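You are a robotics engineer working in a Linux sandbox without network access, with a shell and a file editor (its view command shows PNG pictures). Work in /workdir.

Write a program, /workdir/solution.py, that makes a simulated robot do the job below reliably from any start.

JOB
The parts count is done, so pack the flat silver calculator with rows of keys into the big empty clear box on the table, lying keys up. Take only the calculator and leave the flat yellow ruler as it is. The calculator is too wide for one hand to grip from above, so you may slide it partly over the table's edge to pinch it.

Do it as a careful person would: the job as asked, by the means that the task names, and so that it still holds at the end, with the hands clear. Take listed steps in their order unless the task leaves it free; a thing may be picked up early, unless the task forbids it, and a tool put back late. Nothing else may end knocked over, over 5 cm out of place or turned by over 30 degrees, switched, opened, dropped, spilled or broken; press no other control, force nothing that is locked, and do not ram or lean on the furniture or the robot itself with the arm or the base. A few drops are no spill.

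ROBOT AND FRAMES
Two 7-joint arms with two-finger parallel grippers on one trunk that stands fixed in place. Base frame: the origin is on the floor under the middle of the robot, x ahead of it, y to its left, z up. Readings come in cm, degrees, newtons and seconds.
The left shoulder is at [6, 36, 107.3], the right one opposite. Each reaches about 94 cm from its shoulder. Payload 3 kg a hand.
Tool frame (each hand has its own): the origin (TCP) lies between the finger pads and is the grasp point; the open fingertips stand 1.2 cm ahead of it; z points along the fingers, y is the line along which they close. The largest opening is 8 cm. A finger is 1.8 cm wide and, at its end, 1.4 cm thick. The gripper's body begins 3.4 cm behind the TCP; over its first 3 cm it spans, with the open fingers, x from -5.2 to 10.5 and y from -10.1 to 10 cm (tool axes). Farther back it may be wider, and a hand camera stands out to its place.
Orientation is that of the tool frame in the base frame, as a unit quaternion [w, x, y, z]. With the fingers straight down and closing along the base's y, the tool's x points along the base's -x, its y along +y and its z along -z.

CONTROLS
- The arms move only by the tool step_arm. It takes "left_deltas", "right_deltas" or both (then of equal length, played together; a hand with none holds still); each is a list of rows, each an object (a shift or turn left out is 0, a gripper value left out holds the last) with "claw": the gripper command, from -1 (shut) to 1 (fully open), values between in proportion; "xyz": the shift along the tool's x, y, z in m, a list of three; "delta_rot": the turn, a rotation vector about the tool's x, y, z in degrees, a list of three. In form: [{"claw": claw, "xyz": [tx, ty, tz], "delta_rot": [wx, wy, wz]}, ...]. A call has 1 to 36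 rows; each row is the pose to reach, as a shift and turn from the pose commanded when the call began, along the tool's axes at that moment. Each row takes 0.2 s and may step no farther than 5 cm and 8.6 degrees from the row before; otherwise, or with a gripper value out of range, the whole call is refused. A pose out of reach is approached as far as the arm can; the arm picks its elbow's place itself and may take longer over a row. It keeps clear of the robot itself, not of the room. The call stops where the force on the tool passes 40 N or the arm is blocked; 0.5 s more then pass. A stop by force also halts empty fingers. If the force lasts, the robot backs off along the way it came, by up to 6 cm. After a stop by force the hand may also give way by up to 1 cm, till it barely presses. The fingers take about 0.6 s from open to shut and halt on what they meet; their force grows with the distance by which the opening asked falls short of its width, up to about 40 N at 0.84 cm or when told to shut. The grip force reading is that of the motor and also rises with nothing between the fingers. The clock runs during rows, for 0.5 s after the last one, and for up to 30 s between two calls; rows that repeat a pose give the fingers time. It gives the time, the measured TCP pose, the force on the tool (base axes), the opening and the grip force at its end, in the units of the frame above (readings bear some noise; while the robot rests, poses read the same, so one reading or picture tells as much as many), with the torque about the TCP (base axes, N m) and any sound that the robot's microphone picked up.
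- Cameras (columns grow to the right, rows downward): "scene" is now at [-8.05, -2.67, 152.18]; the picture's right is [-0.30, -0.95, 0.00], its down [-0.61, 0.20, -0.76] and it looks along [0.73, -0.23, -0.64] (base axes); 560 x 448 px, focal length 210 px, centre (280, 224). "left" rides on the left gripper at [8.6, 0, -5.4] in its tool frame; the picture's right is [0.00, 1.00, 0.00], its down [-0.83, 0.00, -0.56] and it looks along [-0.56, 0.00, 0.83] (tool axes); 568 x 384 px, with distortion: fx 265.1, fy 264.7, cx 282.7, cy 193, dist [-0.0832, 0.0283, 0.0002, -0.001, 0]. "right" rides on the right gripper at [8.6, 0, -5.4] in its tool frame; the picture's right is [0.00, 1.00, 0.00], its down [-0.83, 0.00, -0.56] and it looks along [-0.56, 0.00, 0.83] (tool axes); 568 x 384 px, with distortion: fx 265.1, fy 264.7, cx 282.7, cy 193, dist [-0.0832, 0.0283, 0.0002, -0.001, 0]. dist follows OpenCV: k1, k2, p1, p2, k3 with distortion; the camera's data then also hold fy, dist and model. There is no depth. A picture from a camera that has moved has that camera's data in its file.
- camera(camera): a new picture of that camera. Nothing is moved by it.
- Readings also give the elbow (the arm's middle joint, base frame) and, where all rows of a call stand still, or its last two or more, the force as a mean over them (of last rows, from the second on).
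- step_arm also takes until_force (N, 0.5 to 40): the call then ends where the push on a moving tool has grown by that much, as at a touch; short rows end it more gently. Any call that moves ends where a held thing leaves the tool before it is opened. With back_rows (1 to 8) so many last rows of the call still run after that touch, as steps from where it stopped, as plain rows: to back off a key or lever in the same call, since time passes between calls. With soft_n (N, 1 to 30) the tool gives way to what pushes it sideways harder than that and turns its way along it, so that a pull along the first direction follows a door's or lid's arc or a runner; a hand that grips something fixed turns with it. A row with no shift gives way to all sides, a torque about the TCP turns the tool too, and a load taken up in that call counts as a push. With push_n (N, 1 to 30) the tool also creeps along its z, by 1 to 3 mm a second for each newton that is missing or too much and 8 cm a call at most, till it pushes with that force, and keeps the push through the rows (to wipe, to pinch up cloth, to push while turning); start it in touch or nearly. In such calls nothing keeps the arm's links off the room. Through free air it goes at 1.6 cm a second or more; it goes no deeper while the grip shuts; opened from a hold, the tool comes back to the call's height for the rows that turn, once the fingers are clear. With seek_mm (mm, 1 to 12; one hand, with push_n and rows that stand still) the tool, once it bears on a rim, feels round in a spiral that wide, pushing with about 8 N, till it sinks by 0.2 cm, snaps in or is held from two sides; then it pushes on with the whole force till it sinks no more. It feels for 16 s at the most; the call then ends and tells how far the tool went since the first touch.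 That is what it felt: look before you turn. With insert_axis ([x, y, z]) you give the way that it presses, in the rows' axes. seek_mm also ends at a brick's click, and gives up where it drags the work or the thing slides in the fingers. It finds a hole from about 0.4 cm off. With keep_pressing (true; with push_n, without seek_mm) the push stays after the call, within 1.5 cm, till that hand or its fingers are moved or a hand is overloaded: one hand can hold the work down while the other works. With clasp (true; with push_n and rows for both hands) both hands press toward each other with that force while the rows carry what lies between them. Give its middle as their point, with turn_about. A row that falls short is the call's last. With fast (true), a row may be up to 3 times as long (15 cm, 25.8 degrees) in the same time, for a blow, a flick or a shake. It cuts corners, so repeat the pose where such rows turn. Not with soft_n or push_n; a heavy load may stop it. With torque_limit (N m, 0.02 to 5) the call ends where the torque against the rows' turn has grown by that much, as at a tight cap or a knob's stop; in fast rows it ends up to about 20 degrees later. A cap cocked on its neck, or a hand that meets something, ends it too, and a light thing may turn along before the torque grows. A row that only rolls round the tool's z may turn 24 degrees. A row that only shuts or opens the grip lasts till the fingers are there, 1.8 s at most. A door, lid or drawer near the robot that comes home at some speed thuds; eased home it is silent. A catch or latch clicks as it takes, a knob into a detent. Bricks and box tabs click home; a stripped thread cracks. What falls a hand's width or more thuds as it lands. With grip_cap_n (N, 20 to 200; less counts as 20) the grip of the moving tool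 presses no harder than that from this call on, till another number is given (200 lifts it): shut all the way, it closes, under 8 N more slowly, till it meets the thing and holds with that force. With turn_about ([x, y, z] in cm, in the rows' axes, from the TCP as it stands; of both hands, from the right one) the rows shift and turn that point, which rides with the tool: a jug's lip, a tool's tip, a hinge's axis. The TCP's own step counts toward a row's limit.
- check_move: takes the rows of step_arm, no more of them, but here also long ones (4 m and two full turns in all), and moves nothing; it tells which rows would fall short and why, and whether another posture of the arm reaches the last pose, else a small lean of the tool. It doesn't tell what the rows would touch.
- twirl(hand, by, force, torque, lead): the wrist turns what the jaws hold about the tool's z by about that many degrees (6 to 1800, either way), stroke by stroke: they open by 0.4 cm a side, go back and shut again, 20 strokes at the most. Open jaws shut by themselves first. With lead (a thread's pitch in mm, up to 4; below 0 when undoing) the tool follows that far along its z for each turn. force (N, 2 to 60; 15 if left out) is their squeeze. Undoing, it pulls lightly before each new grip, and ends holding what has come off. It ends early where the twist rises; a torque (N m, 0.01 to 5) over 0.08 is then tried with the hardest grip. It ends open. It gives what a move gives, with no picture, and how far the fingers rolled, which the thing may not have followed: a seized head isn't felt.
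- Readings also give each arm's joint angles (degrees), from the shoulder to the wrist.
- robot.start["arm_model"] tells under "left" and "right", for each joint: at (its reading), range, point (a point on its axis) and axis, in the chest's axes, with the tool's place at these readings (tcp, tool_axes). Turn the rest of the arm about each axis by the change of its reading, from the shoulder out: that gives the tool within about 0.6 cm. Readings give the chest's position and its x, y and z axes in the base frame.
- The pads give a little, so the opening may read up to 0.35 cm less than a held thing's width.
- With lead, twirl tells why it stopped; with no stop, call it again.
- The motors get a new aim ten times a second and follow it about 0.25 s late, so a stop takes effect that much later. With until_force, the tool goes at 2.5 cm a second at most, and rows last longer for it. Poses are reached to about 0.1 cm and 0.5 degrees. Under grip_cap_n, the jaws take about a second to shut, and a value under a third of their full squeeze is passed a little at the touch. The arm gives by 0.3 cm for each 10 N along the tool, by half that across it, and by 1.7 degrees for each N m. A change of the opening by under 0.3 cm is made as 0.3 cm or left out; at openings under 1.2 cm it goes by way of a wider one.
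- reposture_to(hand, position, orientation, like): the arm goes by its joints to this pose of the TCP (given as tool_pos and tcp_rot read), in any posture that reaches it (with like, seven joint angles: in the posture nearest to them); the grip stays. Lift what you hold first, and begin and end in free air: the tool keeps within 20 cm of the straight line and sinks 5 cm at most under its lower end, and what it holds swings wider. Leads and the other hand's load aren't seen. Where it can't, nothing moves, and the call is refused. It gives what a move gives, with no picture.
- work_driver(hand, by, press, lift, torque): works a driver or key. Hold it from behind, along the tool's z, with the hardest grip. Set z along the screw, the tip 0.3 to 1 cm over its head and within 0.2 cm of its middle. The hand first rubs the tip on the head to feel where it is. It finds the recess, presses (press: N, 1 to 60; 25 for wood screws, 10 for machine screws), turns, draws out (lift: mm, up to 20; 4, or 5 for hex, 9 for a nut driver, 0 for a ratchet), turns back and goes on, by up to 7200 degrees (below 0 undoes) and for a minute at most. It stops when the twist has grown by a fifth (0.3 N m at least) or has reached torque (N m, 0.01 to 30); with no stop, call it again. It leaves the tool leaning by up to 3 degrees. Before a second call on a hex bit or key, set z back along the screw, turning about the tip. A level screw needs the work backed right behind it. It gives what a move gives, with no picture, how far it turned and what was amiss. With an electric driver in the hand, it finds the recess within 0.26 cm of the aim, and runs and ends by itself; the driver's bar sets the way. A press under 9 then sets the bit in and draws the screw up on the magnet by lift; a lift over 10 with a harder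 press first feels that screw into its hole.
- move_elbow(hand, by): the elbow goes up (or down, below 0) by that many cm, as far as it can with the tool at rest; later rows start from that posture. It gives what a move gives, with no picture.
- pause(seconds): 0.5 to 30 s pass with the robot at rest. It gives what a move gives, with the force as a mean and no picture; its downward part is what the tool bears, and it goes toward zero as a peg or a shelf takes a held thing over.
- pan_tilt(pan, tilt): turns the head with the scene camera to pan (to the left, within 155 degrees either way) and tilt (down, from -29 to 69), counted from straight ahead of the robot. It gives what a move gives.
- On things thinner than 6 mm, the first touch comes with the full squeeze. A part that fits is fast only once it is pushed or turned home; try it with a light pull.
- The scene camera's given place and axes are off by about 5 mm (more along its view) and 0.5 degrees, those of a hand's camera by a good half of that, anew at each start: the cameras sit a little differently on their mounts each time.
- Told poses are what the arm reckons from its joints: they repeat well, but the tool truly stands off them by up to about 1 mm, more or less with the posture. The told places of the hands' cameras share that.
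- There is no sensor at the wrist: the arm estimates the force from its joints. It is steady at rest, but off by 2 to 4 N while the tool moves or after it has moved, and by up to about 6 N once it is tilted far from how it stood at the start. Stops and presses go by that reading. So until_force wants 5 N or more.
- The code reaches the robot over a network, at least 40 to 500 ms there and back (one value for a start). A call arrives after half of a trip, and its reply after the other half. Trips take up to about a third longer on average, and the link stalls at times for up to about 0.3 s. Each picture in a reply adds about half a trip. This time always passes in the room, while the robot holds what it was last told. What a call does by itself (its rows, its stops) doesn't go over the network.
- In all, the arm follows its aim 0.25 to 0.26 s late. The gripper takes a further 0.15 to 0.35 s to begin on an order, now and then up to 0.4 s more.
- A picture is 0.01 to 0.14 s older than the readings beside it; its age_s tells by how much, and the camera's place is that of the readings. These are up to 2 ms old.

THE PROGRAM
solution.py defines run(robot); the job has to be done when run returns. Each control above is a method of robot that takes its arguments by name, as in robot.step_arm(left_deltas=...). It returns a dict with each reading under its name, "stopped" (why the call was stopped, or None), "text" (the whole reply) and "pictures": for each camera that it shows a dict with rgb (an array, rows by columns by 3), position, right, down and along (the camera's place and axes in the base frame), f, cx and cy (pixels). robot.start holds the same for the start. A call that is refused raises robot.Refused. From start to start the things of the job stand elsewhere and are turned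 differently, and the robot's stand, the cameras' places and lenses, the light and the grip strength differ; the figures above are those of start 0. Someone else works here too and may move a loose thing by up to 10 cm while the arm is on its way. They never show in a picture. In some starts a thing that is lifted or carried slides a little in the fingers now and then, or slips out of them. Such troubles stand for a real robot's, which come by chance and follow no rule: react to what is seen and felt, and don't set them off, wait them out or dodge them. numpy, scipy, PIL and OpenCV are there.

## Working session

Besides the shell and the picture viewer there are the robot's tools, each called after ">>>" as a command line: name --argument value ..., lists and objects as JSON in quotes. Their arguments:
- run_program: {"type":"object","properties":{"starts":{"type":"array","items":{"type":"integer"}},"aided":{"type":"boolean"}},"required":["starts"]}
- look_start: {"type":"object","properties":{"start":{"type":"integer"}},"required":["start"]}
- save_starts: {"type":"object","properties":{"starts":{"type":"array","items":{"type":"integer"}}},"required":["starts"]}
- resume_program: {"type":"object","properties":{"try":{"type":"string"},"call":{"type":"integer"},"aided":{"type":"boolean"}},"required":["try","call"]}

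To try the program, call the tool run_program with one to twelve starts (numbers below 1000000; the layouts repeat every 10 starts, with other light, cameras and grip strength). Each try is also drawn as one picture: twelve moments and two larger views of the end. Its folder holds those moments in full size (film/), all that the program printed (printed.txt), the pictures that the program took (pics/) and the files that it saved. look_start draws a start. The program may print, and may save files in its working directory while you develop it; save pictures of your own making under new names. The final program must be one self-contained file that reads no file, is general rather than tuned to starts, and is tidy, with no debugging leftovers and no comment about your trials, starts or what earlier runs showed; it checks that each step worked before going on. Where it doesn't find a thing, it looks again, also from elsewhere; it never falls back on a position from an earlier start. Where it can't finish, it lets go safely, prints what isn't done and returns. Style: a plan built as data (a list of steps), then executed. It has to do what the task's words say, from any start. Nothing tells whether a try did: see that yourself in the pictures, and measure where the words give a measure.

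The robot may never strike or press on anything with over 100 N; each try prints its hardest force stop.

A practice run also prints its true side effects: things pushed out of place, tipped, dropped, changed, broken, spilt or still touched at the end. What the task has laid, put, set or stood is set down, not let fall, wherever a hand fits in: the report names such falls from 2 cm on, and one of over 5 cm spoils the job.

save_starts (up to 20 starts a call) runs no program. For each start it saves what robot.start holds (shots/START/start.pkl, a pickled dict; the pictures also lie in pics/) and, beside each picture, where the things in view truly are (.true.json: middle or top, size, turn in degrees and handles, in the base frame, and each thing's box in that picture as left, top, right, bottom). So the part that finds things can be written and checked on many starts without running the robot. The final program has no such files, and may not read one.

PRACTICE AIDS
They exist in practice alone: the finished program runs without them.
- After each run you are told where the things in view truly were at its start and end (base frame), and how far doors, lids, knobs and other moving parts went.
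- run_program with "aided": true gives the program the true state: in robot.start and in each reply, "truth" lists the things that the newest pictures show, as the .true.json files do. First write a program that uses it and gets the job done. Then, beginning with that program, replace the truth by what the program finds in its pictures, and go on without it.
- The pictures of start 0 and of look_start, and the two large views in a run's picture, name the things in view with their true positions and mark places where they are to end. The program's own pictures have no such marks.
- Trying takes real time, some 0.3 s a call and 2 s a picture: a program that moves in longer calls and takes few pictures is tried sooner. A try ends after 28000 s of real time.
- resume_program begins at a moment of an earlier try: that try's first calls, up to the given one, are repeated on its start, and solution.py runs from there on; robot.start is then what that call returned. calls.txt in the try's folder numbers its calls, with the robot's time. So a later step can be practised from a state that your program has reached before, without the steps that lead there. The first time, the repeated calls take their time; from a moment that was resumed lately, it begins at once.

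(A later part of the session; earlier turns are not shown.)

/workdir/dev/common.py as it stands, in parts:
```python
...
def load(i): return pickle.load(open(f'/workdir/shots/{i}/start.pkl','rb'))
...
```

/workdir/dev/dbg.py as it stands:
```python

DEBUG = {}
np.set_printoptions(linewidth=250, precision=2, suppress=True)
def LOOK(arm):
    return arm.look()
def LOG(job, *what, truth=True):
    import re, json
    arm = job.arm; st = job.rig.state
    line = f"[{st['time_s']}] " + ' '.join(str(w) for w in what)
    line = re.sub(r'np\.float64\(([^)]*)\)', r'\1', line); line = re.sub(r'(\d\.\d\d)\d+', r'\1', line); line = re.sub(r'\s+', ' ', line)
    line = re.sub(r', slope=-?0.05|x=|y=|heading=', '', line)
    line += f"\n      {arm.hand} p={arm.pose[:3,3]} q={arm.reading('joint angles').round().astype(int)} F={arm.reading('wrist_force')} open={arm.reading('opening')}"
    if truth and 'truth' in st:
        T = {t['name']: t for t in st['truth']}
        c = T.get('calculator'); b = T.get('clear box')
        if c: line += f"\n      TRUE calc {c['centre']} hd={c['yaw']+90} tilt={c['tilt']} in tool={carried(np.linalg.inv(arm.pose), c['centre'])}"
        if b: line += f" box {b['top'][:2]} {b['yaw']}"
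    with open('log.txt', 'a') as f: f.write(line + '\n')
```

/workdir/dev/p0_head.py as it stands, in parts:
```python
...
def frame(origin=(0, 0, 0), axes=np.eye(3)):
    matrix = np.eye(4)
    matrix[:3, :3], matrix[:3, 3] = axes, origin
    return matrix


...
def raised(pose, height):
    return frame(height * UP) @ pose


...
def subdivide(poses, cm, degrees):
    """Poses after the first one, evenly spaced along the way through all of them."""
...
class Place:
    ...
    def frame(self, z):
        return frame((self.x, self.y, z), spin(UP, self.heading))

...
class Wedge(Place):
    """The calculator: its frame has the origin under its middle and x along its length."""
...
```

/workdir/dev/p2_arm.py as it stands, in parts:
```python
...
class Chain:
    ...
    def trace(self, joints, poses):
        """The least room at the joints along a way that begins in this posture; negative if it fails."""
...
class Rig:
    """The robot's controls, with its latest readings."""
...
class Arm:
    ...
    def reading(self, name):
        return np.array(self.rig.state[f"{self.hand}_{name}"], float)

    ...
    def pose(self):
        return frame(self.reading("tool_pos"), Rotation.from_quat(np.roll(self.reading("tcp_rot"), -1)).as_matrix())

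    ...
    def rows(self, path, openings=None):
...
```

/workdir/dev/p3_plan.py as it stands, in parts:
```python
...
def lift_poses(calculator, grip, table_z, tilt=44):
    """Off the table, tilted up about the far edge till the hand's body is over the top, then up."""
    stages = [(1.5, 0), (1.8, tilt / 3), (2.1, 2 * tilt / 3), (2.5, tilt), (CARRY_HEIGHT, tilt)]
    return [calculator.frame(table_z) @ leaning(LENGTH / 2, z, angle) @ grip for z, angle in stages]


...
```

>>> run_program --starts '[30,31,32,33,34,35,36,37,38,39]' --aided true

```text
start 30: the program ran to its end; ended at 92 s after 41 calls; force stops 0; side effects: none; picture: runs/012_start30/film.png
truly, at the start (base frame, cm): calculator middle [69.9, -4.1, 76.0], turned 57.0 degrees; clear box top [85.8, -11.7, 75.4], turned 45.0 degrees; ruler middle [115.5, 27.1, 75.1], turned -52.0 degrees; hand brush middle [76.0, 18.0, 78.9], turned 45.0 degrees
truly, at the end (base frame, cm): calculator middle [89.0, -8.4, 76.4], turned 135.0 degrees; clear box top [85.9, -11.6, 75.4], turned 45.0 degrees; ruler middle [115.5, 27.1, 75.1], turned -52.0 degrees; big clear box middle [85.9, -11.6, 77.7], turned 45.0 degrees; kitchen scale tare button middle [97.1, 0.2, 76.9], slid to -0.0 (shut 0.0, open 0.2); hand brush middle [76.0, 18.0, 78.9], turned 45.0 degrees; cord lock button middle [95.0, -30.2, 76.0], slid to -0.0 (shut 0.0, open 0.4); finished cord lock middle [94.5, -30.8, 76.0], turned 143.0 degrees; cord lock button middle [96.4, -28.5, 76.0], slid to -0.0 (shut 0.0, open 0.4); finished cord lock middle [97.1, -28.1, 76.0], turned -63.0 degrees; finished cord lock middle [93.2, -33.9, 76.0], turned 114.0 degrees; cord lock button middle [93.9, -33.5, 76.0], slid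 to -0.0 (shut 0.0, open 0.4); finished cord lock middle [96.7, -32.7, 76.0], turned 120.0 degrees; cord lock button middle [97.3, -32.3, 76.0], slid to -0.0 (shut 0.0, open 0.4); finished cord lock middle [99.0, -29.9, 76.0], turned 131.0 degrees; cord lock button middle [99.6, -29.4, 76.0], slid to -0.0 (shut 0.0, open 0.4)
truly, parts that move: kitchen scale tare button slides from 0 (shut) to 2 (open) mm: -0 at the start, -0 to -0 on the way, -0 at the end; cord lock button slides from 0 (shut) to 4 (open) mm: -0 at the start, -0 to -0 on the way, -0 at the end
The calculator lies keys up in the box.

start 31: the program ran to its end; ended at 111 s after 51 calls; force stops 0; side effects: none; picture: runs/012_start31/film.png
truly, at the start (base frame, cm): calculator middle [59.0, 4.7, 76.0], turned 175.0 degrees; clear box top [80.8, -8.1, 75.4], turned 88.0 degrees; ruler middle [112.3, 44.5, 75.1], turned 128.0 degrees; hand brush middle [74.8, 23.9, 78.9], turned 45.0 degrees; big clear box middle [80.8, -8.1, 77.7], turned 88.0 degrees
truly, at the end (base frame, cm): calculator middle [80.8, -3.5, 76.4], turned 177.0 degrees; clear box top [80.7, -7.9, 75.4], turned 88.0 degrees; ruler middle [112.3, 44.5, 75.1], turned 128.0 degrees; big clear box middle [80.7, -7.9, 77.7], turned 88.0 degrees; cord lock button middle [89.3, -28.5, 76.0], slid to -0.0 (shut 0.0, open 0.4); cord lock button middle [87.9, -30.2, 76.0], slid to -0.0 (shut 0.0, open 0.4); finished cord lock middle [87.4, -30.8, 76.0], turned 143.0 degrees; finished cord lock middle [90.0, -28.1, 76.0], turned -63.0 degrees; finished cord lock middle [86.1, -33.9, 76.0], turned 114.0 degrees; kitchen scale tare button middle [95.9, 6.1, 76.9], slid to -0.0 (shut 0.0, open 0.2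); cord lock button middle [86.9, -33.5, 76.0], slid to -0.0 (shut 0.0, open 0.4); hand brush middle [74.8, 23.9, 78.9], turned 45.0 degrees; finished cord lock middle [92.0, -29.9, 76.0], turned 131.0 degrees; finished cord lock middle [89.6, -32.7, 76.0], turned 120.0 degrees; finished cord lock middle [94.0, -27.4, 76.0], turned 57.0 degrees; cord lock button middle [92.6, -29.4, 76.0], slid to -0.0 (shut 0.0, open 0.4)
truly, parts that move: kitchen scale tare button slides from 0 (shut) to 2 (open) mm: -0 at the start, -0 to -0 on the way, -0 at the end; cord lock button slides from 0 (shut) to 4 (open) mm: -0 at the start, -0 to -0 on the way, -0 at the end
Could not put two fingertips on the calculator: the calculator is not where it was expected.
The calculator lies keys up in the box.

start 32: the program ran to its end; ended at 88 s after 41 calls; force stops 0; side effects: none; picture: runs/012_start32/film.png
truly, at the start (base frame, cm): calculator middle [49.6, 9.2, 76.0], turned 51.0 degrees; clear box top [72.1, -3.6, 75.4], turned 76.0 degrees; ruler middle [118.3, 37.5, 75.1], turned 159.0 degrees; hand brush middle [63.4, 28.5, 78.9], turned 45.0 degrees; finished cord lock middle [82.6, -30.3, 76.0], turned 114.0 degrees; finished cord lock middle [83.9, -27.2, 76.0], turned 143.0 degrees; big clear box middle [72.1, -3.6, 77.7], turned 76.0 degrees; finished cord lock middle [84.4, -33.0, 76.0], turned 171.0 degrees; cord lock button middle [85.8, -24.9, 76.0], slid to -0.0 (shut 0.0, open 0.4); finished cord lock middle [86.1, -29.1, 76.0], turned 120.0 degrees; finished cord lock middle [86.5, -24.6, 76.0], turned -63.0 degrees; finished cord lock middle [88.4, -26.4, 76.0], turned 131.0 degrees; red plate middle [88.4, -29.5, 76.1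], turned -45.0 degrees; cord lock button middle [88.9, -30.4, 76.0], slid to -0.0 (shut 0.0, open 0.4); finished cord lock middle [89.3, -29.7, 76.0], turned -34.0 degrees; kitchen scale middle [86.8, 20.8, 75.9], turned -45.0 degrees
truly, at the end (base frame, cm): calculator middle [73.2, 0.7, 76.4], turned 166.0 degrees; clear box top [72.1, -3.6, 75.4], turned 76.0 degrees; ruler middle [118.3, 37.5, 75.1], turned 159.0 degrees; big clear box middle [72.1, -3.6, 77.7], turned 76.0 degrees; hand brush middle [63.4, 28.5, 78.9], turned 45.0 degrees; kitchen scale tare button middle [84.6, 10.8, 76.9], slid to -0.0 (shut 0.0, open 0.2)
truly, parts that move: cord lock button slides from 0 (shut) to 4 (open) mm: -0 at the start, -0 to -0 on the way, -0 at the end; kitchen scale tare button slides from 0 (shut) to 2 (open) mm: -0 at the start, -0 to -0 on the way, -0 at the end
The calculator lies keys up in the box.

start 33: the program ran to its end; ended at 111 s after 54 calls; force stops 0; side effects: none; picture: runs/012_start33/film.png
truly, at the start (base frame, cm): calculator middle [54.4, 11.3, 76.0], turned -132.0 degrees; clear box top [76.7, -4.2, 75.4], turned -93.0 degrees; ruler middle [107.2, 34.0, 75.1], turned -62.0 degrees; hand brush middle [71.3, 27.8, 78.9], turned 45.0 degrees; big clear box middle [76.7, -4.2, 77.7], turned -93.0 degrees; kitchen scale middle [94.6, 20.0, 75.9], turned -45.0 degrees; kitchen scale tare button middle [92.4, 10.0, 76.9], slid to -0.0 (shut 0.0, open 0.2); finished cord lock middle [89.7, -30.3, 76.0], turned 114.0 degrees; finished cord lock middle [91.0, -27.2, 76.0], turned 143.0 degrees; cord lock button middle [91.5, -26.6, 76.0], slid to -0.0 (shut 0.0, open 0.4); cord lock button middle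 [92.8, -24.9, 76.0], slid to -0.0 (shut 0.0, open 0.4); finished cord lock middle [93.5, -24.6, 76.0], turned -63.0 degrees; finished cord lock middle [91.5, -33.0, 76.0], turned 171.0 degrees; finished cord lock middle [93.1, -29.1, 76.0], turned 120.0 degrees
truly, at the end (base frame, cm): calculator middle [76.3, -8.8, 76.4], turned 177.0 degrees; clear box top [76.7, -4.3, 75.4], turned -93.0 degrees; ruler middle [107.2, 34.0, 75.1], turned -62.0 degrees; big clear box middle [76.7, -4.3, 77.7], turned -93.0 degrees; hand brush middle [71.3, 27.8, 78.9], turned 45.0 degrees; kitchen scale tare button middle [92.4, 10.0, 76.9], slid to -0.0 (shut 0.0, open 0.2)
truly, parts that move: kitchen scale tare button slides from 0 (shut) to 2 (open) mm: -0 at the start, -0 to -0 on the way, -0 at the end; cord lock button slides from 0 (shut) to 4 (open) mm: -0 at the start, -0 to -0 on the way, -0 at the end
Could not put two fingertips on the calculator: the calculator is not where it was expected.
The calculator lies keys up in the box.

start 34: the program ran to its end; ended at 120 s after 54 calls; force stops 0; side effects: none; picture: runs/012_start34/film.png
truly, at the start (base frame, cm): calculator middle [64.8, 5.7, 76.0], turned -134.0 degrees; clear box top [86.3, 4.2, 75.4], turned -132.0 degrees; ruler middle [130.0, 40.7, 75.1], turned 128.0 degrees; hand brush middle [78.1, 34.3, 78.9], turned 45.0 degrees
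truly, at the end (base frame, cm): calculator middle [90.0, 8.3, 76.4], turned -42.0 degrees; clear box top [87.0, 5.0, 75.4], turned -132.0 degrees; ruler middle [130.0, 40.7, 75.1], turned 128.0 degrees; big clear box middle [87.0, 5.0, 77.7], turned -132.0 degrees; kitchen scale tare button middle [99.2, 16.5, 76.9], slid to -0.0 (shut 0.0, open 0.2); hand brush middle [78.1, 34.3, 78.9], turned 45.0 degrees; cord lock button middle [92.8, -17.9, 76.0], slid to -0.0 (shut 0.0, open 0.4); finished cord lock middle [93.5, -17.5, 76.0], turned -63.0 degrees; cord lock button middle [91.5, -19.5, 76.0], slid to -0.0 (shut 0.0, open 0.4); finished cord lock middle [91.0, -20.1, 76.0], turned 143.0 degrees; finished cord lock middle [89.7, -23.2, 76.0], turned 114.0 degrees; cord lock button middle [90.4, -22.9, 76.0], slid to -0.0 (shut 0.0, open 0.4); finished cord lock middle [97.5, -16.8, 76.0], turned 57.0 degrees; finished cord lock middle [95.5, -19.3, 76.0], turned 131.0 degrees; cord lock button middle [96.1, -18.8, 76.0], slid to -0.0 (shut 0.0, open 0.4); finished cord lock middle [93.1, -22.0, 76.0], turned 120.0 degrees
truly, parts that move: cord lock button slides from 0 (shut) to 4 (open) mm: -0 at the start, -0 to -0 on the way, -0 at the end; kitchen scale tare button slides from 0 (shut) to 2 (open) mm: -0 at the start, -0 to -0 on the way, -0 at the end
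Could not put two fingertips on the calculator: the calculator is not where it was expected.
The calculator lies keys up in the box.

start 35: the program ran to its end; ended at 58 s after 24 calls; force stops 0; side effects: calculator is still touched; picture: runs/012_start35/film.png
truly, at the start (base frame, cm): calculator middle [61.0, -1.4, 76.0], turned -126.0 degrees; clear box top [80.0, -13.5, 75.4], turned 51.0 degrees; ruler middle [111.4, 33.1, 75.1], turned -29.0 degrees; hand brush middle [74.8, 17.2, 78.9], turned 45.0 degrees; big clear box middle [80.0, -13.5, 77.7], turned 51.0 degrees
truly, at the end (base frame, cm): calculator middle [62.6, -7.8, 81.0], turned -56.0 degrees; clear box top [80.0, -13.5, 75.4], turned 51.0 degrees; ruler middle [111.4, 33.1, 75.1], turned -29.0 degrees; big clear box middle [80.0, -13.5, 77.7], turned 51.0 degrees; hand brush middle [74.8, 17.2, 78.9], turned 45.0 degrees; finished cord lock middle [87.5, -30.8, 76.0], turned 143.0 degrees; cord lock button middle [87.9, -30.1, 76.0], slid to -0.0 (shut 0.0, open 0.4); finished cord lock middle [90.0, -28.1, 76.0], turned -63.0 degrees; finished cord lock middle [86.1, -33.8, 76.0], turned 114.0 degrees; finished cord lock middle [89.6, -32.7, 76.0], turned 120.0 degrees; finished cord lock middle [92.0, -29.9, 76.0], turned 131.0 degrees; cord lock button middle [88.1, -35.7, 76.0], slid to -0.0 (shut 0.0, open 0.4); finished cord lock middle [87.9, -36.5, 76.0], turned 171.0 degrees; finished cord lock middle [94.0, -27.4, 76.0], turned 57.0 degrees; red plate middle [91.9, -33.1, 76.1], turned -45.0 degrees; finished cord lock middle [92.8, -33.2, 76.0], turned -34.0 degrees
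truly, parts that move: kitchen scale tare button slides from 0 (shut) to 2 (open) mm: -0 at the start, -0 to -0 on the way, -0 at the end; cord lock button slides from 0 (shut) to 4 (open) mm: -0 at the start, -0 to -0 on the way, -0 at the end
Could not carry the calculator over the box: the right arm fell 11.6 cm and 24 degrees short.
Could not back off: the right arm fell 10.5 cm and 1 degrees short.
Not done: the calculator is not packed into the box.

start 36: the program ran to its end; ended at 63 s after 21 calls; force stops 0; side effects: none; picture: runs/012_start36/film.png
truly, at the start (base frame, cm): calculator middle [71.0, 10.5, 76.0], turned -18.0 degrees; clear box top [83.7, -5.6, 75.4], turned 65.0 degrees; ruler middle [122.8, 47.1, 75.1], turned 148.0 degrees
truly, at the end (base frame, cm): calculator middle [71.0, 10.5, 76.0], turned -18.0 degrees; clear box top [83.7, -5.6, 75.4], turned 65.0 degrees; ruler middle [122.8, 47.1, 75.1], turned 148.0 degrees
Could not put two fingertips on the calculator: the right arm can't reach [73. 16. 99.].
Could not put two fingertips on the calculator: the right arm can't reach [73. 17. 99.].
Could not put two fingertips on the calculator: the right arm can't reach [73. 16. 99.].
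Could not put two fingertips on the calculator: the right arm can't reach [73. 16. 99.].
Not done: the calculator is not packed into the box.

start 37: the program ran to its end; ended at 133 s after 62 calls; force stops 0; side effects: none; picture: runs/012_start37/film.png
truly, at the start (base frame, cm): calculator middle [57.8, 11.4, 76.0], turned -9.0 degrees; clear box top [78.5, -5.1, 75.4], turned 148.0 degrees; ruler middle [125.0, 25.5, 75.1], turned -61.0 degrees; hand brush middle [78.2, 27.2, 78.9], turned 45.0 degrees; big clear box middle [78.5, -5.1, 77.7], turned 148.0 degrees; finished cord lock middle [89.7, -30.3, 76.0], turned 114.0 degrees; finished cord lock middle [91.0, -27.3, 76.0], turned 143.0 degrees; cord lock button middle [92.8, -25.0, 76.0], slid to -0.0 (shut 0.0, open 0.4); finished cord lock middle [91.5, -33.0, 76.0], turned 171.0 degrees; finished cord lock middle [93.5, -24.6, 76.0], turned -63.0 degrees; finished cord lock middle [93.1, -29.2, 76.0], turned 120.0 degrees; finished cord lock middle [95.5, -26.4, 76.0], turned 131.0 degrees
truly, at the end (base frame, cm): calculator middle [82.3, -7.7, 76.4], turned 58.0 degrees; clear box top [78.6, -5.1, 75.4], turned 148.0 degrees; ruler middle [125.0, 25.5, 75.1], turned -61.0 degrees; big clear box middle [78.6, -5.1, 77.7], turned 148.0 degrees
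truly, parts that move: cord lock button slides from 0 (shut) to 4 (open) mm: -0 at the start, -0 to -0 on the way, -0 at the end; kitchen scale tare button slides from 0 (shut) to 2 (open) mm: -0 at the start, -0 to -0 on the way, -0 at the end
Could not put two fingertips on the calculator: the fingers did not meet the calculator's top.
Could not slide the calculator partly over the edge: the right arm fell 4.2 cm and 51 degrees short.
The calculator lies keys up in the box.

start 38: the program ran to its end; ended at 84 s after 41 calls; force stops 0; side effects: none; picture: runs/012_start38/film.png
truly, at the start (base frame, cm): calculator middle [55.8, 3.9, 76.0], turned -110.0 degrees; clear box top [83.1, -4.6, 75.4], turned 154.0 degrees; ruler middle [124.7, 28.4, 75.1], turned 139.0 degrees; hand brush middle [84.4, 26.4, 78.9], turned 45.0 degrees
truly, at the end (base frame, cm): calculator middle [87.5, -6.8, 76.4], turned -116.0 degrees; clear box top [83.6, -4.7, 75.4], turned 154.0 degrees; ruler middle [124.7, 28.4, 75.1], turned 139.0 degrees; big clear box middle [83.6, -4.7, 77.7], turned 154.0 degrees
truly, parts that move: kitchen scale tare button slides from 0 (shut) to 2 (open) mm: -0 at the start, -0 to -0 on the way, -0 at the end
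The calculator lies keys up in the box.

start 39: the program ran to its end; ended at 50 s after 21 calls; force stops 0; side effects: none; picture: runs/012_start39/film.png
truly, at the start (base frame, cm): calculator middle [56.8, 16.0, 76.0], turned -180.0 degrees; clear box top [82.7, 3.3, 75.4], turned 59.0 degrees; ruler middle [110.2, 47.9, 75.1], turned 128.0 degrees; hand brush middle [80.0, 36.2, 78.9], turned 45.0 degrees; finished cord lock middle [82.6, -30.3, 76.0], turned 114.0 degrees; finished cord lock middle [83.9, -27.2, 76.0], turned 143.0 degrees; cord lock button middle [85.8, -24.9, 76.0], slid to -0.0 (shut 0.0, open 0.4); finished cord lock middle [86.5, -24.6, 76.0], turned -63.0 degrees; finished cord lock middle [84.4, -33.0, 76.0], turned 171.0 degrees; finished cord lock middle [86.1, -29.1, 76.0], turned 120.0 degrees; finished cord lock middle [88.4, -26.4, 76.0], turned 131.0 degrees
truly, at the end (base frame, cm): calculator middle [46.5, 6.8, 76.0], turned 136.0 degrees; clear box top [82.7, 3.3, 75.4], turned 59.0 degrees; ruler middle [110.2, 47.9, 75.1], turned 128.0 degrees
truly, parts that move: cord lock button slides from 0 (shut) to 4 (open) mm: -0 at the start, -0 to -0 on the way, -0 at the end; kitchen scale tare button slides from 0 (shut) to 2 (open) mm: -0 at the start, -0 to -0 on the way, -0 at the end
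Could not pinch the calculator's free end: the left arm fell 1.6 cm and 1 degrees short.
Could not back off: the left arm fell 7.0 cm and 0 degrees short.
Not done: the calculator is not packed into the box.
```

```bash
cd /workdir; for s in 35 36 39; do echo "=== $s"; cut -c1-220 runs/012_start$s/log.txt | grep -v TRUE | head -40; done; tail -5 runs/012_start39/calls.txt | cut -c1-300
```

```text
=== 35
[5.8] survey Wedge(60.53, -1.36, 324.16) Place(79.63, -13.51, 51.52) Place(42.05, 7.05, -44.84) 0.76 0.92 1.0 (44, 88, 132) (array([ 98, 116]), array([116, 116]))
      right p=[ 59.39   3.03 118.48] q=[  22    4   19  108  -35   45 -120] F=[ 0.5 -0.9 -1.1] open=8.0
[5.8] method Method(hand='right', roll=1, skew=0, goal=Wedge(62.35, -9.40, 405.15), box_51.52, posture=array([-16.68, 2.4 , 24.95, 154.9 , 141.07, 72.87, -76.65]), cost=18.41) (16.84, 16.99)
      right p=[ 59.39   3.03 118.48] q=[  22    4   19  108  -35   45 -120] F=[ 0.5 -0.9 -1.1] open=8.0
[18.3] slide 4.63 [ 1.8 2.35 7.9 2.16 17.17]
      right p=[65.37 -4.81 87.24] q=[ 40  36 -14  99  11  47  57] F=[ 1.4 -0.8  1. ] open=7.0
[18.3] see Wedge(61.26, -1.44, 323.62) Wedge(60.53, -1.36, 324.16) 0.89
      right p=[65.37 -4.81 87.24] q=[ 40  36 -14  99  11  47  57] F=[ 1.4 -0.8  1. ] open=7.0
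[23.5] touch True 0.05
      right p=[66.01 -4.95 78.2 ] q=[ 38  46 -12  96  14  40  55] F=[-0.8 -1.3  2. ] open=7.0
[23.5] see Wedge(61.58, -1.41, 325.69) Wedge(61.26, -1.44, 323.62) 0.9
      right p=[66.01 -4.95 78.2 ] q=[ 38  46 -12  96  14  40  55] F=[-0.8 -1.3  2. ] open=7.0
[35.4] see Wedge(61.89, -8.04, 394.22) Wedge(62.35, -9.40, 405.15) 0.83
      right p=[62.29 -9.53 99.14] q=[ 19  17   6 108  -2  55 -19] F=[-0.2  0.2 -0.3] open=7.0
[42.6] see Wedge(61.66, -8.58, 393.04) Wedge(61.89, -8.04, 394.22) 0.91
      right p=[ 51.92 -14.79  87.49] q=[ -46   41   51  152  147   74 -116] F=[-0.9  0.4 -3.5] open=6.0
[53.2] pinched
      right p=[ 57.6  -11.2   75.72] q=[ -30   64   38  130  141   74 -120] F=[-0.2 -0.1 -3. ] open=1.32
[56.2] TROUBLE carry the calculator over the box the right arm fell 11.6 cm and 24 degrees short
      right p=[ 58.48 -10.56  81.73] q=[ -34   48   51  132  164   46 -123] F=[ 0.8 -0.5 -5.3] open=1.32
=== 36
[5.7] survey Wedge(70.79, 10.88, 71.81) None Place(49.65, 14.57, -45.15) 0.80 0.88 0.98 (22, 44, 132) (array([103, 116]), array([116, 116]))
      right p=[ 59.38   3.05 118.45] q=[  23    3   17  108  -36   44 -119] F=[0.6 0.2 0.5] open=8.02
[16.1] survey Wedge(70.79, 10.88, 71.81) Place(84.14, -5.66, 65.40) Place(49.65, 14.57, -45.15) 0.80 0.88 1.0 (44, 88, 132) (array([103, 116]), array([116, 116]))
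      left p=[ 57.54   9.75 116.4 ] q=[  14  -14   12  136  -28   14 -124] F=[-1.1 -0.6 -1.3] open=8.02
[16.1] method Method(hand='right', roll=1, skew=0, goal=Wedge(64.79, 2.82, 66.84), box_65.40, posture=array([ -8.6 , 18.84, 22.37, 132.13, 120.18, 69.08, -68.16]), cost=16.68) (16.68, 22.20)
      left p=[ 57.54   9.75 116.4 ] q=[  14  -14   12  136  -28   14 -124] F=[-1.1 -0.6 -1.3] open=8.02
[22.3] TROUBLE put two fingertips on the calculator the right arm can't reach [73. 16. 99.]
      right p=[ 41.97 -48.01 107.96] q=[-11 -31  -7 148  -4  63 -15] F=[-0.9  0.1  1.2] open=8.02
[27.2] survey Wedge(70.80, 10.90, 71.88) None Place(49.65, 14.57, -45.15) 0.81 0.88 0.98 (22, 44, 132) (array([103, 116]), array([116, 116]))
      right p=[ 59.45   3.02 118.51] q=[  14    4   26  107  -36   45 -119] F=[ 0.5 -0.3  2.5] open=8.02
[37.4] survey Wedge(70.80, 10.90, 71.88) Place(84.11, -5.66, 65.41) Place(49.65, 14.57, -45.15) 0.81 0.88 1.0 (39, 88, 132) (array([103, 116]), array([116, 116]))
      left p=[ 57.5    9.69 116.43] q=[  15  -14   11  136  -28   14 -124] F=[-0.8  0.4 -1.5] open=8.02
[37.4] method Method(hand='right', roll=1, skew=0, goal=Wedge(64.79, 2.82, 66.84), box_65.41, posture=array([ -8.6 , 18.84, 22.37, 132.13, 120.18, 69.08, -68.16]), cost=16.68) (16.68, 22.32)
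      left p=[ 57.5    9.69 116.43] q=[  15  -14   11  136  -28   14 -124] F=[-0.8  0.4 -1.5] open=8.02
[43.9] TROUBLE put two fingertips on the calculator the right arm can't reach [73. 17. 99.]
      right p=[ 41.97 -48.01 108.03] q=[-12 -30  -6 147  -3  63 -16] F=[-0.3 -0.6 -0.9] open=8.02
[48.9] survey Wedge(70.79, 10.86, 71.99) Place(83.08, -5.29, 64.50) Place(49.65, 14.57, -45.15) 0.80 0.88 0.98 (22, 54, 132) (array([103, 116]), array([116, 116]))
      right p=[ 59.45   3.04 118.52] q=[  17    4   24  108  -36   45 -119] F=[-1.9 -0.4  0.9] open=8.02
[48.9] method Method(hand='right', roll=1, skew=0, goal=Wedge(64.79, 2.82, 66.84), box_64.50, posture=array([ -8.6 , 18.84, 22.37, 132.13, 120.18, 69.08, -68.16]), cost=16.71) (16.71, 27.73)
      right p=[ 59.45   3.04 118.52] q=[  17    4   24  108  -36   45 -119] F=[-1.9 -0.4  0.9] open=8.02
[48.9] TROUBLE put two fingertips on the calculator the right arm can't reach [73. 16. 99.]
      right p=[ 59.45   3.04 118.52] q=[  17    4   24  108  -36   45 -119] F=[-1.9 -0.4  0.9] open=8.02
[56.5] survey Wedge(70.77, 10.87, 71.84) Place(83.12, -5.29, 64.31) Place(49.65, 14.57, -45.15) 0.80 0.88 0.98 (22, 65, 132) (array([103, 116]), array([116, 116]))
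      right p=[ 59.46   3.   118.53] q=[  17    4   24  108  -36   45 -119] F=[-1.7 -0.3  0.9] open=8.02
[56.5] method Method(hand='right', roll=1, skew=0, goal=Wedge(64.79, 2.82, 66.84), box_64.31, posture=array([ -8.6 , 18.84, 22.37, 132.13, 120.18, 69.08, -68.16]), cost=16.71) (16.71, 27.63)
      right p=[ 59.46   3.   118.53] q=[  17    4   24  108  -36   45 -119] F=[-1.7 -0.3  0.9] open=8.02
[56.5] TROUBLE put two fingertips on the calculator the right arm can't reach [73. 16. 99.]
      right p=[ 59.46   3.   118.53] q=[  17    4   24  108  -36   45 -119] F=[-1.7 -0.3  0.9] open=8.02
=== 39
[6.4] survey Wedge(56.58, 16.18, 271.06) Place(82.44, 3.82, 59.17) Place(38.94, 10.56, -44.58) 0.77 0.92 0.98 (22, 80, 132) (array([102, 97]), array([116, 97]))
      right p=[ 59.47   2.95 118.5 ] q=[  23    3   17  108  -35   44 -120] F=[0.5 1.4 0.3] open=7.99
[6.4] method Method(hand='left', roll=-1, skew=15, goal=Wedge(46.50, 6.83, 405.41), box_59.17, posture=array([ 48.32, 18.93, 29.36, 130.6 , -79.59, 105.1 , -119.35]), cost=24.58) (24.58, 25.75)
      right p=[ 59.47   2.95 118.5 ] q=[  23    3   17  108  -35   44 -120] F=[0.5 1.4 0.3] open=7.99
[22.8] slide 4.62 [10. 4. 4.4 2.65 18.31]
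      left p=[56.52 21.94 86.49] q=[  0  16  15 132  -7  32 111] F=[ 0.1 -0.4  0.2] open=7.0
[22.8] see Wedge(56.73, 15.92, 450.11) Wedge(56.58, 16.18, 451.06) 0.91
      left p=[56.52 21.94 86.49] q=[  0  16  15 132  -7  32 111] F=[ 0.1 -0.4  0.2] open=7.0
[27.4] touch True 0.11
      left p=[56.77 21.86 77.57] q=[ 15  29   0 130   0  21 106] F=[-1.2  0.7  0.3] open=7.0
[27.4] see Wedge(56.78, 16.03, 449.80) Wedge(56.73, 15.92, 450.11) 0.85
      left p=[56.77 21.86 77.57] q=[ 15  29   0 130   0  21 106] F=[-1.2  0.7  0.3] open=7.0
[37.4] see Wedge(46.27, 6.65, 406.07) Wedge(46.50, 6.83, 405.41) 0.95
      left p=[46.43  6.8  98.41] q=[ 20  -2  16 135   1  47  80] F=[-0.7  1.2 -1.1] open=7.0
[45.0] see Wedge(46.37, 6.52, 406.73) Wedge(46.27, 6.65, 406.07) 0.88
      left p=[36.23 -1.12 88.32] q=[  51   36   26  124  -82  108 -108] F=[ 1.4 -3.   2.2] open=6.01
[47.2] TROUBLE pinch the calculator's free end the left arm fell 1.6 cm and 1 degrees short
      left p=[36.32 -1.11 77.89] q=[  54   52   22  115  -84  107 -102] F=[ 2.3 -3.5  2.6] open=6.01
17 45.0 s step_arm
18 45.3 s camera
19 47.2 s step_arm
20 48.7 s step_arm
21 49.7 s step_arm
```

```bash
cd /workdir; grep -h -A2 "floor\|hover\|opened\|low$" runs/012_start3[0-478]/log.txt | grep -v "^--\|^      \(left\|right\) p=" | tr '\n' '~' | sed 's/~      TRUE/ | T/g' | tr '~' '\n' | tr -s ' ' | cut -c1-200; grep -A1 -B4 TROUBLE runs/012_start37/log.txt | cut -c1-200
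```

```text
[59.1] hover 12 Place(85.72, -11.77, 44.89) (16, 54, 77) | T calc [89.4, -8.1, 91.2] hd=225.0 tilt=28 in tool=[0.09 0.2 4.95] box [85.8, -11.7] 45.0
[67.6] floor True 0.24 [ 0.02 -0.77 5.05] | T calc [88.6, -8.8, 81.1] hd=225.0 tilt=44 in tool=[0.13 0.22 4.99] box [85.8, -11.7] 45.0
[72.0] floor True -0.01 [ 0.02 -0.76 5.3 ] | T calc [90.0, -7.5, 81.1] hd=225.0 tilt=44 in tool=[0.09 0.17 4.95] box [85.8, -11.7] 45.0
[76.5] opened | T calc [89.5, -7.8, 79.9] hd=225.0 tilt=30 in tool=[ 0.04 -1.15 5.83] box [85.9, -11.7] 45.0
[80.5] low | T calc [89.2, -8.2, 78.1] hd=225.0 tilt=14 in tool=[0.11 1.92 4.55] box [85.9, -11.6] 45.0
[80.9] hover 12 Place(80.54, -8.34, 86.61) (22, 37, 76) | T calc [81.0, -3.1, 91.0] hd=268.0 tilt=29 in tool=[0.07 0.1 5.03] box [80.8, -8.1] 88.0
[88.5] floor True 0.41 [-0.05 -0.86 5.09] | T calc [80.8, -4.5, 81.0] hd=267.0 tilt=42 in tool=[0. 0.06 5.02] box [80.8, -8.1] 88.0
[92.6] floor True -0.13 [-0.05 -0.85 5.5 ] | T calc [80.8, -2.5, 81.0] hd=267.0 tilt=42 in tool=[0.11 0.25 5.08] box [80.8, -8.1] 88.0
[96.8] opened | T calc [80.7, -3.0, 79.6] hd=266.0 tilt=28 in tool=[ 0.08 -1.3 6. ] box [80.8, -8.1] 88.0
[100.7] low | T calc [80.8, -3.3, 78.0] hd=267.0 tilt=13 in tool=[0.06 1.94 4.69] box [80.7, -7.9] 88.0
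[58.8] hover 12 Place(72.19, -3.41, 76.76) (18, 60, 82) | T calc [73.4, 0.5, 90.9] hd=256.0 tilt=28 in tool=[-0.09 0.05 5.1 ] box [72.1, -3.6] 76.0
[66.6] floor True 0.37 [ 0.03 -0.82 5.13] | T calc [73.3, 0.4, 81.0] hd=257.0 tilt=42 in tool=[-0.09 0.17 5.09] box [72.1, -3.6] 76.0
[70.5] floor True -0.19 [ 0.03 -0.81 5.51] | T calc [73.6, 2.3, 80.9] hd=257.0 tilt=41 in tool=[-0.01 0.28 5.16] box [72.1, -3.6] 76.0
[74.6] opened | T calc [73.4, 1.5, 79.7] hd=256.0 tilt=29 in tool=[-0.08 -1.52 5.83] box [72.1, -3.6] 76.0
[78.2] low | T calc [73.3, 0.9, 78.4] hd=256.0 tilt=17 in tool=[-0.14 1.62 4.04] box [72.1, -3.6] 76.0
[81.1] hover 12 Place(76.44, -3.95, 266.98) (19, 50, 74) | T calc [76.6, -10.1, 91.2] hd=267.0 tilt=28 in tool=[ 0.03 -0.18 5.95] box [76.7, -4.2] -93.0
[88.4] floor True 1.18 [0.09 0.71 5.09] | T calc [76.2, -8.7, 81.3] hd=267.0 tilt=46 in tool=[ 0.05 -0.15 5.88] box [76.7, -4.2] -93.0
[92.8] floor True -0.25 [0.1 0.74 6.28] | T calc [76.3, -10.0, 81.2] hd=266.0 tilt=45 in tool=[-0.03 -0.24 5.86] box [76.7, -4.2] -93.0
[97.3] opened | T calc [76.2, -9.5, 80.2] hd=267.0 tilt=33 in tool=[-0.18 1.31 6.18] box [76.7, -4.2] -93.0
[101.4] low | T calc [76.3, -9.0, 78.1] hd=267.0 tilt=14 in tool=[-0.05 -1.99 4.58] box [76.7, -4.3] -93.0
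[90.2] hover 12 Place(86.67, 4.46, 47.67) (12, 55, 77) | T calc [89.8, 8.3, 91.4] hd=47.0 tilt=28 in tool=[-1.66 -0.04 5.61] box [86.3, 4.2] -132.0
[98.2] floor True 0.30 [-1.53 0.77 5.53] | T calc [89.4, 7.5, 81.1] hd=47.0 tilt=43 in tool=[-1.57 -0.22 5.6 ] box [86.3, 4.2] -132.0
[102.1] floor True 0.15 [-1.61 0.78 5.83] | T calc [90.7, 9.1, 81.1] hd=48.0 tilt=43 in tool=[-1.64 -0.15 5.65] box [86.7, 4.7] -133.0
[106.1] opened | T calc [90.1, 8.5, 79.9] hd=47.0 tilt=30 in tool=[-1.53 1.35 5.95] box [86.7, 4.7] -133.0
[110.1] low | T calc [90.0, 8.4, 77.8] hd=48.0 tilt=11 in tool=[-1.14 -1.93 4.71] box [87.0, 5.0] -132.0
[106.3] hover 12 Place(78.27, -5.26, 327.51) (22, 52, 81) | T calc [82.0, -7.2, 91.0] hd=148.0 tilt=29 in tool=[0.09 0.1 4.86] box [78.5, -5.1] 148.0
[114.1] floor True -0.24 [-0.06 -0.83 5.07] | T calc [81.6, -7.1, 80.8] hd=148.0 tilt=40 in tool=[0.1 0.26 4.86] box [78.5, -5.1] 148.0
[117.6] floor True 0.05 [-0.06 -0.84 4.82] | T calc [83.7, -8.4, 80.9] hd=148.0 tilt=41 in tool=[0.1 0.35 4.83] box [78.5, -5.1] 148.0
[121.6] opened | T calc [82.8, -8.1, 79.5] hd=148.0 tilt=27 in tool=[ 0.16 -1.38 5.36] box [78.5, -5.1] 148.0
[124.6] low | T calc [82.0, -7.5, 78.4] hd=147.0 tilt=17 in tool=[0.09 1.55 4.04] box [78.5, -5.1] 148.0
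[54.1] hover 12 Place(83.18, -4.58, 334.12) (22, 54, 76) | T calc [87.6, -6.6, 91.4] hd=-25.0 tilt=28 in tool=[ 0.08 -0.17 4.97] box [83.1, -4.6] 154.0
[62.7] floor True 0.04 [-0.01 0.85 5.03] | T calc [86.8, -6.4, 81.1] hd=-26.0 tilt=43 in tool=[ 0.11 -0.21 4.91] box [83.1, -4.6] 154.0
[67.2] floor True -0.14 [-0.01 0.85 5.07] | T calc [88.7, -7.3, 81.0] hd=-26.0 tilt=42 in tool=[ 0.15 -0.19 4.89] box [83.6, -4.7] 154.0
[71.5] opened | T calc [88.0, -7.1, 79.8] hd=-26.0 tilt=29 in tool=[0.07 1.34 5.59] box [83.6, -4.7] 154.0
[75.3] low | T calc [87.6, -6.9, 78.0] hd=-26.0 tilt=13 in tool=[ 0.06 -1.98 4.68] box [83.6, -4.7] 154.0
      right p=[56.7   5.81 86.47] q=[ 84  50 -53  99  48  56 112] F=[1.7 2.2 0.9] open=6.99
      TRUE calc [57.8, 11.4, 76.0] hd=81.0 tilt=0 in tool=[ 5.71  0.18 10.46] box [78.5, -5.1] 148.0
[22.8] touch False -0.80
      right p=[56.71  5.26 76.65] q=[ 80  59 -46  97  54  49 109] F=[1.5 0.8 1.3] open=6.99
[22.8] TROUBLE put two fingertips on the calculator the fingers did not meet the calculator's top
      right p=[56.71  5.26 76.65] q=[ 80  59 -46  97  54  49 109] F=[1.5 0.8 1.3] open=6.99
--
      right p=[64.43  9.14 77.54] q=[   5   72   51   72  -57   62 -199] F=[1.2 3.3 0.5] open=6.99
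[45.7] see Wedge(65.43, 14.89, 259.63) Wedge(65.44, 14.97, 259.88) 0.85
      right p=[64.43  9.14 77.54] q=[   5   72   51   72  -57   62 -199] F=[1.2 3.3 0.5] open=6.99
      TRUE calc [65.5, 15.4, 76.0] hd=80.0 tilt=0 in tool=[ 6.35 -0.02  1.53] box [78.5, -5.1] 148.0
[50.9] TROUBLE slide the calculator partly over the edge the right arm fell 4.2 cm and 51 degrees short
      right p=[57.02  9.76 77.49] q=[  -6   77   66   88  -75   67 -210] F=[-1.3  1.2 10.2] open=6.99
```

```bash
cd /workdir; cat runs/012_start35/calls.txt | tr '\n' ';'; echo; python3 - <<'E'
import sys; sys.path.insert(0,'dev')
from common import *
s=load(0)
for h in ('left','right'): print(h,s['arm_model'][h]['range'])
print(s['arm_model']['left']['point'], s['arm_model']['left']['axis'])
E
cd dev; cat > x1.py <<'E'

def run(robot):
    rig = Rig(robot)
    hand = 'right' if robot.start['right_tool_pos'][2] < 95 else 'left'
    arm = rig.arms[hand]
    print(hand, arm.pose[:3,3], arm.reading('joint angles'), arm.reading('elbow'))
    def chk(name, poses):
        r = robot.check_move(**{hand+'_deltas': arm.rows(poses)})
        print(name, {k: v for k, v in r.items() if k not in ('pictures',) and not k.startswith(('left','right','chest','head'))})
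        print('   own', arm.chain.trace(arm.reading('joint angles'), poses))
    if hand == 'right':
        c = Wedge(61.8, -8.3, 394.2); grip = np.linalg.inv(c.frame(75.1)) @ arm.pose
        chk('lift', lift_poses(c, grip, 75))
        chk('lift fine', subdivide([arm.pose]+lift_poses(c, grip, 75), 1.5, 4))
        chk('up', [raised(arm.pose, 15)])
    else:
        chk('down', [raised(arm.pose, -6), raised(arm.pose, -12)])
        chk('down+fwd', [raised(arm.pose @ frame((0,0,2)), -12)])
        chk('back', [arm.pose @ frame((0,0,-7))])
E
cat p0_head.py p1_vision.py p2_arm.py p3_plan.py x1.py dbg.py > ../solution.py
```

```text
1 1.7 s reposture_to;2 5.8 s reposture_to;3 6.2 s camera;4 16.7 s reposture_to;5 18.3 s step_arm;6 18.7 s camera;7 20.8 s step_arm;8 23.5 s step_arm;9 23.9 s camera;10 25.9 s step_arm;11 31.7 s step_arm;12 33.2 s step_arm;13 35.4 s step_arm;14 35.8 s camera;15 41.1 s reposture_to;16 42.6 s step_arm;17 43.1 s camera;18 45.2 s step_arm;19 46.7 s step_arm;20 50.4 s step_arm;21 53.2 s step_arm;22 53.6 s camera;23 56.2 s step_arm;24 57.3 s step_arm;
left [[-164.0, 164.0], [-99.0, 99.0], [-164.0, 164.0], [6.0, 174.0], [-164.0, 164.0], [-33.0, 179.0], [-209.0, 119.0]]
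right [[-164.0, 164.0], [-99.0, 99.0], [-164.0, 164.0], [6.0, 174.0], [-164.0, 164.0], [-33.0, 179.0], [-209.0, 119.0]]
[[6.0, 36.0, 0.0], [6.0, 36.0, 0.0], [3.76, 36.62, 31.51], [11.42, 33.62, 32.12], [43.24, 21.34, 12.63], [43.24, 21.34, 12.63], [51.43, 18.21, 1.91]] [[0.0, 0.0, -1.0], [0.2677, 0.9635, 0.0], [0.0708, -0.0197, -0.9973], [0.364, 0.9314, 0.0075], [-0.6954, 0.2664, 0.6674], [0.3585, 0.9335, 0.0009], [0.0023, -0.0019, 1.0]]
```

>>> resume_program --try "012_start35" --call 22

```text
start 35: the program ran to its end; ended at 55 s after 3 calls; force stops 0; side effects: calculator is still touched; picture: runs/013_start35/film.png
truly, at the start (base frame, cm): calculator middle [61.0, -1.4, 76.0], turned -126.0 degrees; clear box top [80.0, -13.5, 75.4], turned 51.0 degrees; ruler middle [111.4, 33.1, 75.1], turned -29.0 degrees; hand brush middle [74.8, 17.2, 78.9], turned 45.0 degrees; big clear box middle [80.0, -13.5, 77.7], turned 51.0 degrees
truly, at the end (base frame, cm): calculator middle [61.8, -8.3, 76.0], turned -56.0 degrees; clear box top [80.0, -13.5, 75.4], turned 51.0 degrees; ruler middle [111.4, 33.1, 75.1], turned -29.0 degrees; big clear box middle [80.0, -13.5, 77.7], turned 51.0 degrees; finished cord lock middle [87.5, -30.8, 76.0], turned 143.0 degrees; cord lock button middle [87.9, -30.1, 76.0], slid to -0.0 (shut 0.0, open 0.4); finished cord lock middle [86.1, -33.8, 76.0], turned 114.0 degrees; finished cord lock middle [90.0, -28.1, 76.0], turned -63.0 degrees; hand brush middle [74.8, 17.2, 78.9], turned 45.0 degrees; finished cord lock middle [89.6, -32.7, 76.0], turned 120.0 degrees; cord lock button middle [88.1, -35.7, 76.0], slid to -0.0 (shut 0.0, open 0.4); finished cord lock middle [92.0, -29.9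, 76.0], turned 131.0 degrees; finished cord lock middle [87.9, -36.5, 76.0], turned 171.0 degrees; finished cord lock middle [94.0, -27.4, 76.0], turned 57.0 degrees; red plate middle [91.9, -33.1, 76.1], turned -45.0 degrees; finished cord lock middle [92.8, -33.2, 76.0], turned -34.0 degrees
truly, parts that move: cord lock button slides from 0 (shut) to 4 (open) mm: -0 at the start, -0 to -0 on the way, -0 at the end
right [ 57.58 -11.21  75.71] [ -29.8   63.7   37.8  129.5  141.1   74.4 -120.2] [ 35.59 -47.11 115.4 ]
lift {'stopped': None, 'text': 'right hand would fall short: row 3, 4 (row 3: joint 5 at its end (1 is at the shoulder); short by 1.7 cm and 8.0 degrees; another posture of the arm reaches the last pose)'}
   own -1.0
lift fine {'stopped': None, 'text': 'right hand would fall short: row 7, 8, 9, 10, 11 (row 7: joint 5 at its end (1 is at the shoulder); short by 0.5 cm and 2.0 degrees; another posture of the arm reaches the last pose)'}
   own -1.0
up {'stopped': None, 'text': 'every row is in reach', 'every row is in reach': ''}
   own 12.981289793383581
```

>>> resume_program --try "012_start39" --call 18

```text
start 39: the program ran to its end; ended at 46 s after 3 calls; force stops 0; side effects: none; picture: runs/014_start39/film.png
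truly, at the start (base frame, cm): calculator middle [56.8, 16.0, 76.0], turned -180.0 degrees; clear box top [82.7, 3.3, 75.4], turned 59.0 degrees; ruler middle [110.2, 47.9, 75.1], turned 128.0 degrees; hand brush middle [80.0, 36.2, 78.9], turned 45.0 degrees; finished cord lock middle [82.6, -30.3, 76.0], turned 114.0 degrees; finished cord lock middle [83.9, -27.2, 76.0], turned 143.0 degrees; cord lock button middle [85.8, -24.9, 76.0], slid to -0.0 (shut 0.0, open 0.4); finished cord lock middle [86.5, -24.6, 76.0], turned -63.0 degrees; finished cord lock middle [84.4, -33.0, 76.0], turned 171.0 degrees; finished cord lock middle [86.1, -29.1, 76.0], turned 120.0 degrees; finished cord lock middle [88.4, -26.4, 76.0], turned 131.0 degrees
truly, at the end (base frame, cm): calculator middle [46.5, 6.8, 76.0], turned 136.0 degrees; clear box top [82.7, 3.3, 75.4], turned 59.0 degrees; ruler middle [110.2, 47.9, 75.1], turned 128.0 degrees
truly, parts that move: cord lock button slides from 0 (shut) to 4 (open) mm: -0 at the start, -0 to -0 on the way, -0 at the end; kitchen scale tare button slides from 0 (shut) to 2 (open) mm: -0 at the start, -0 to -0 on the way, -0 at the end
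left [36.25 -1.12 88.26] [  51.1   36.3   26.1  124.3  -81.9  107.5 -108.5] [ 18.69  14.5  128.39]
down {'stopped': None, 'text': "left hand would fall short: row 2 (row 2: the arm would meet the robot's body; short by 1.8 cm and 0.0 degrees; no clear posture reaches the last pose from here; it does with the tool turned by [-6.0, 9.0, -11.0] degrees about the base axes)"}
   own 45.28267489020243
down+fwd {'stopped': None, 'text': "left hand would fall short: row 1 (row 1: the arm would meet the robot's body; short by 1.5 cm and 0.0 degrees; no clear posture reaches the last pose from here; it does with the tool turned by [-6.0, 9.0, -11.0] degrees about the base axes)"}
   own 45.81983526755933
back {'stopped': None, 'text': 'every row is in reach', 'every row is in reach': ''}
   own 49.7
```

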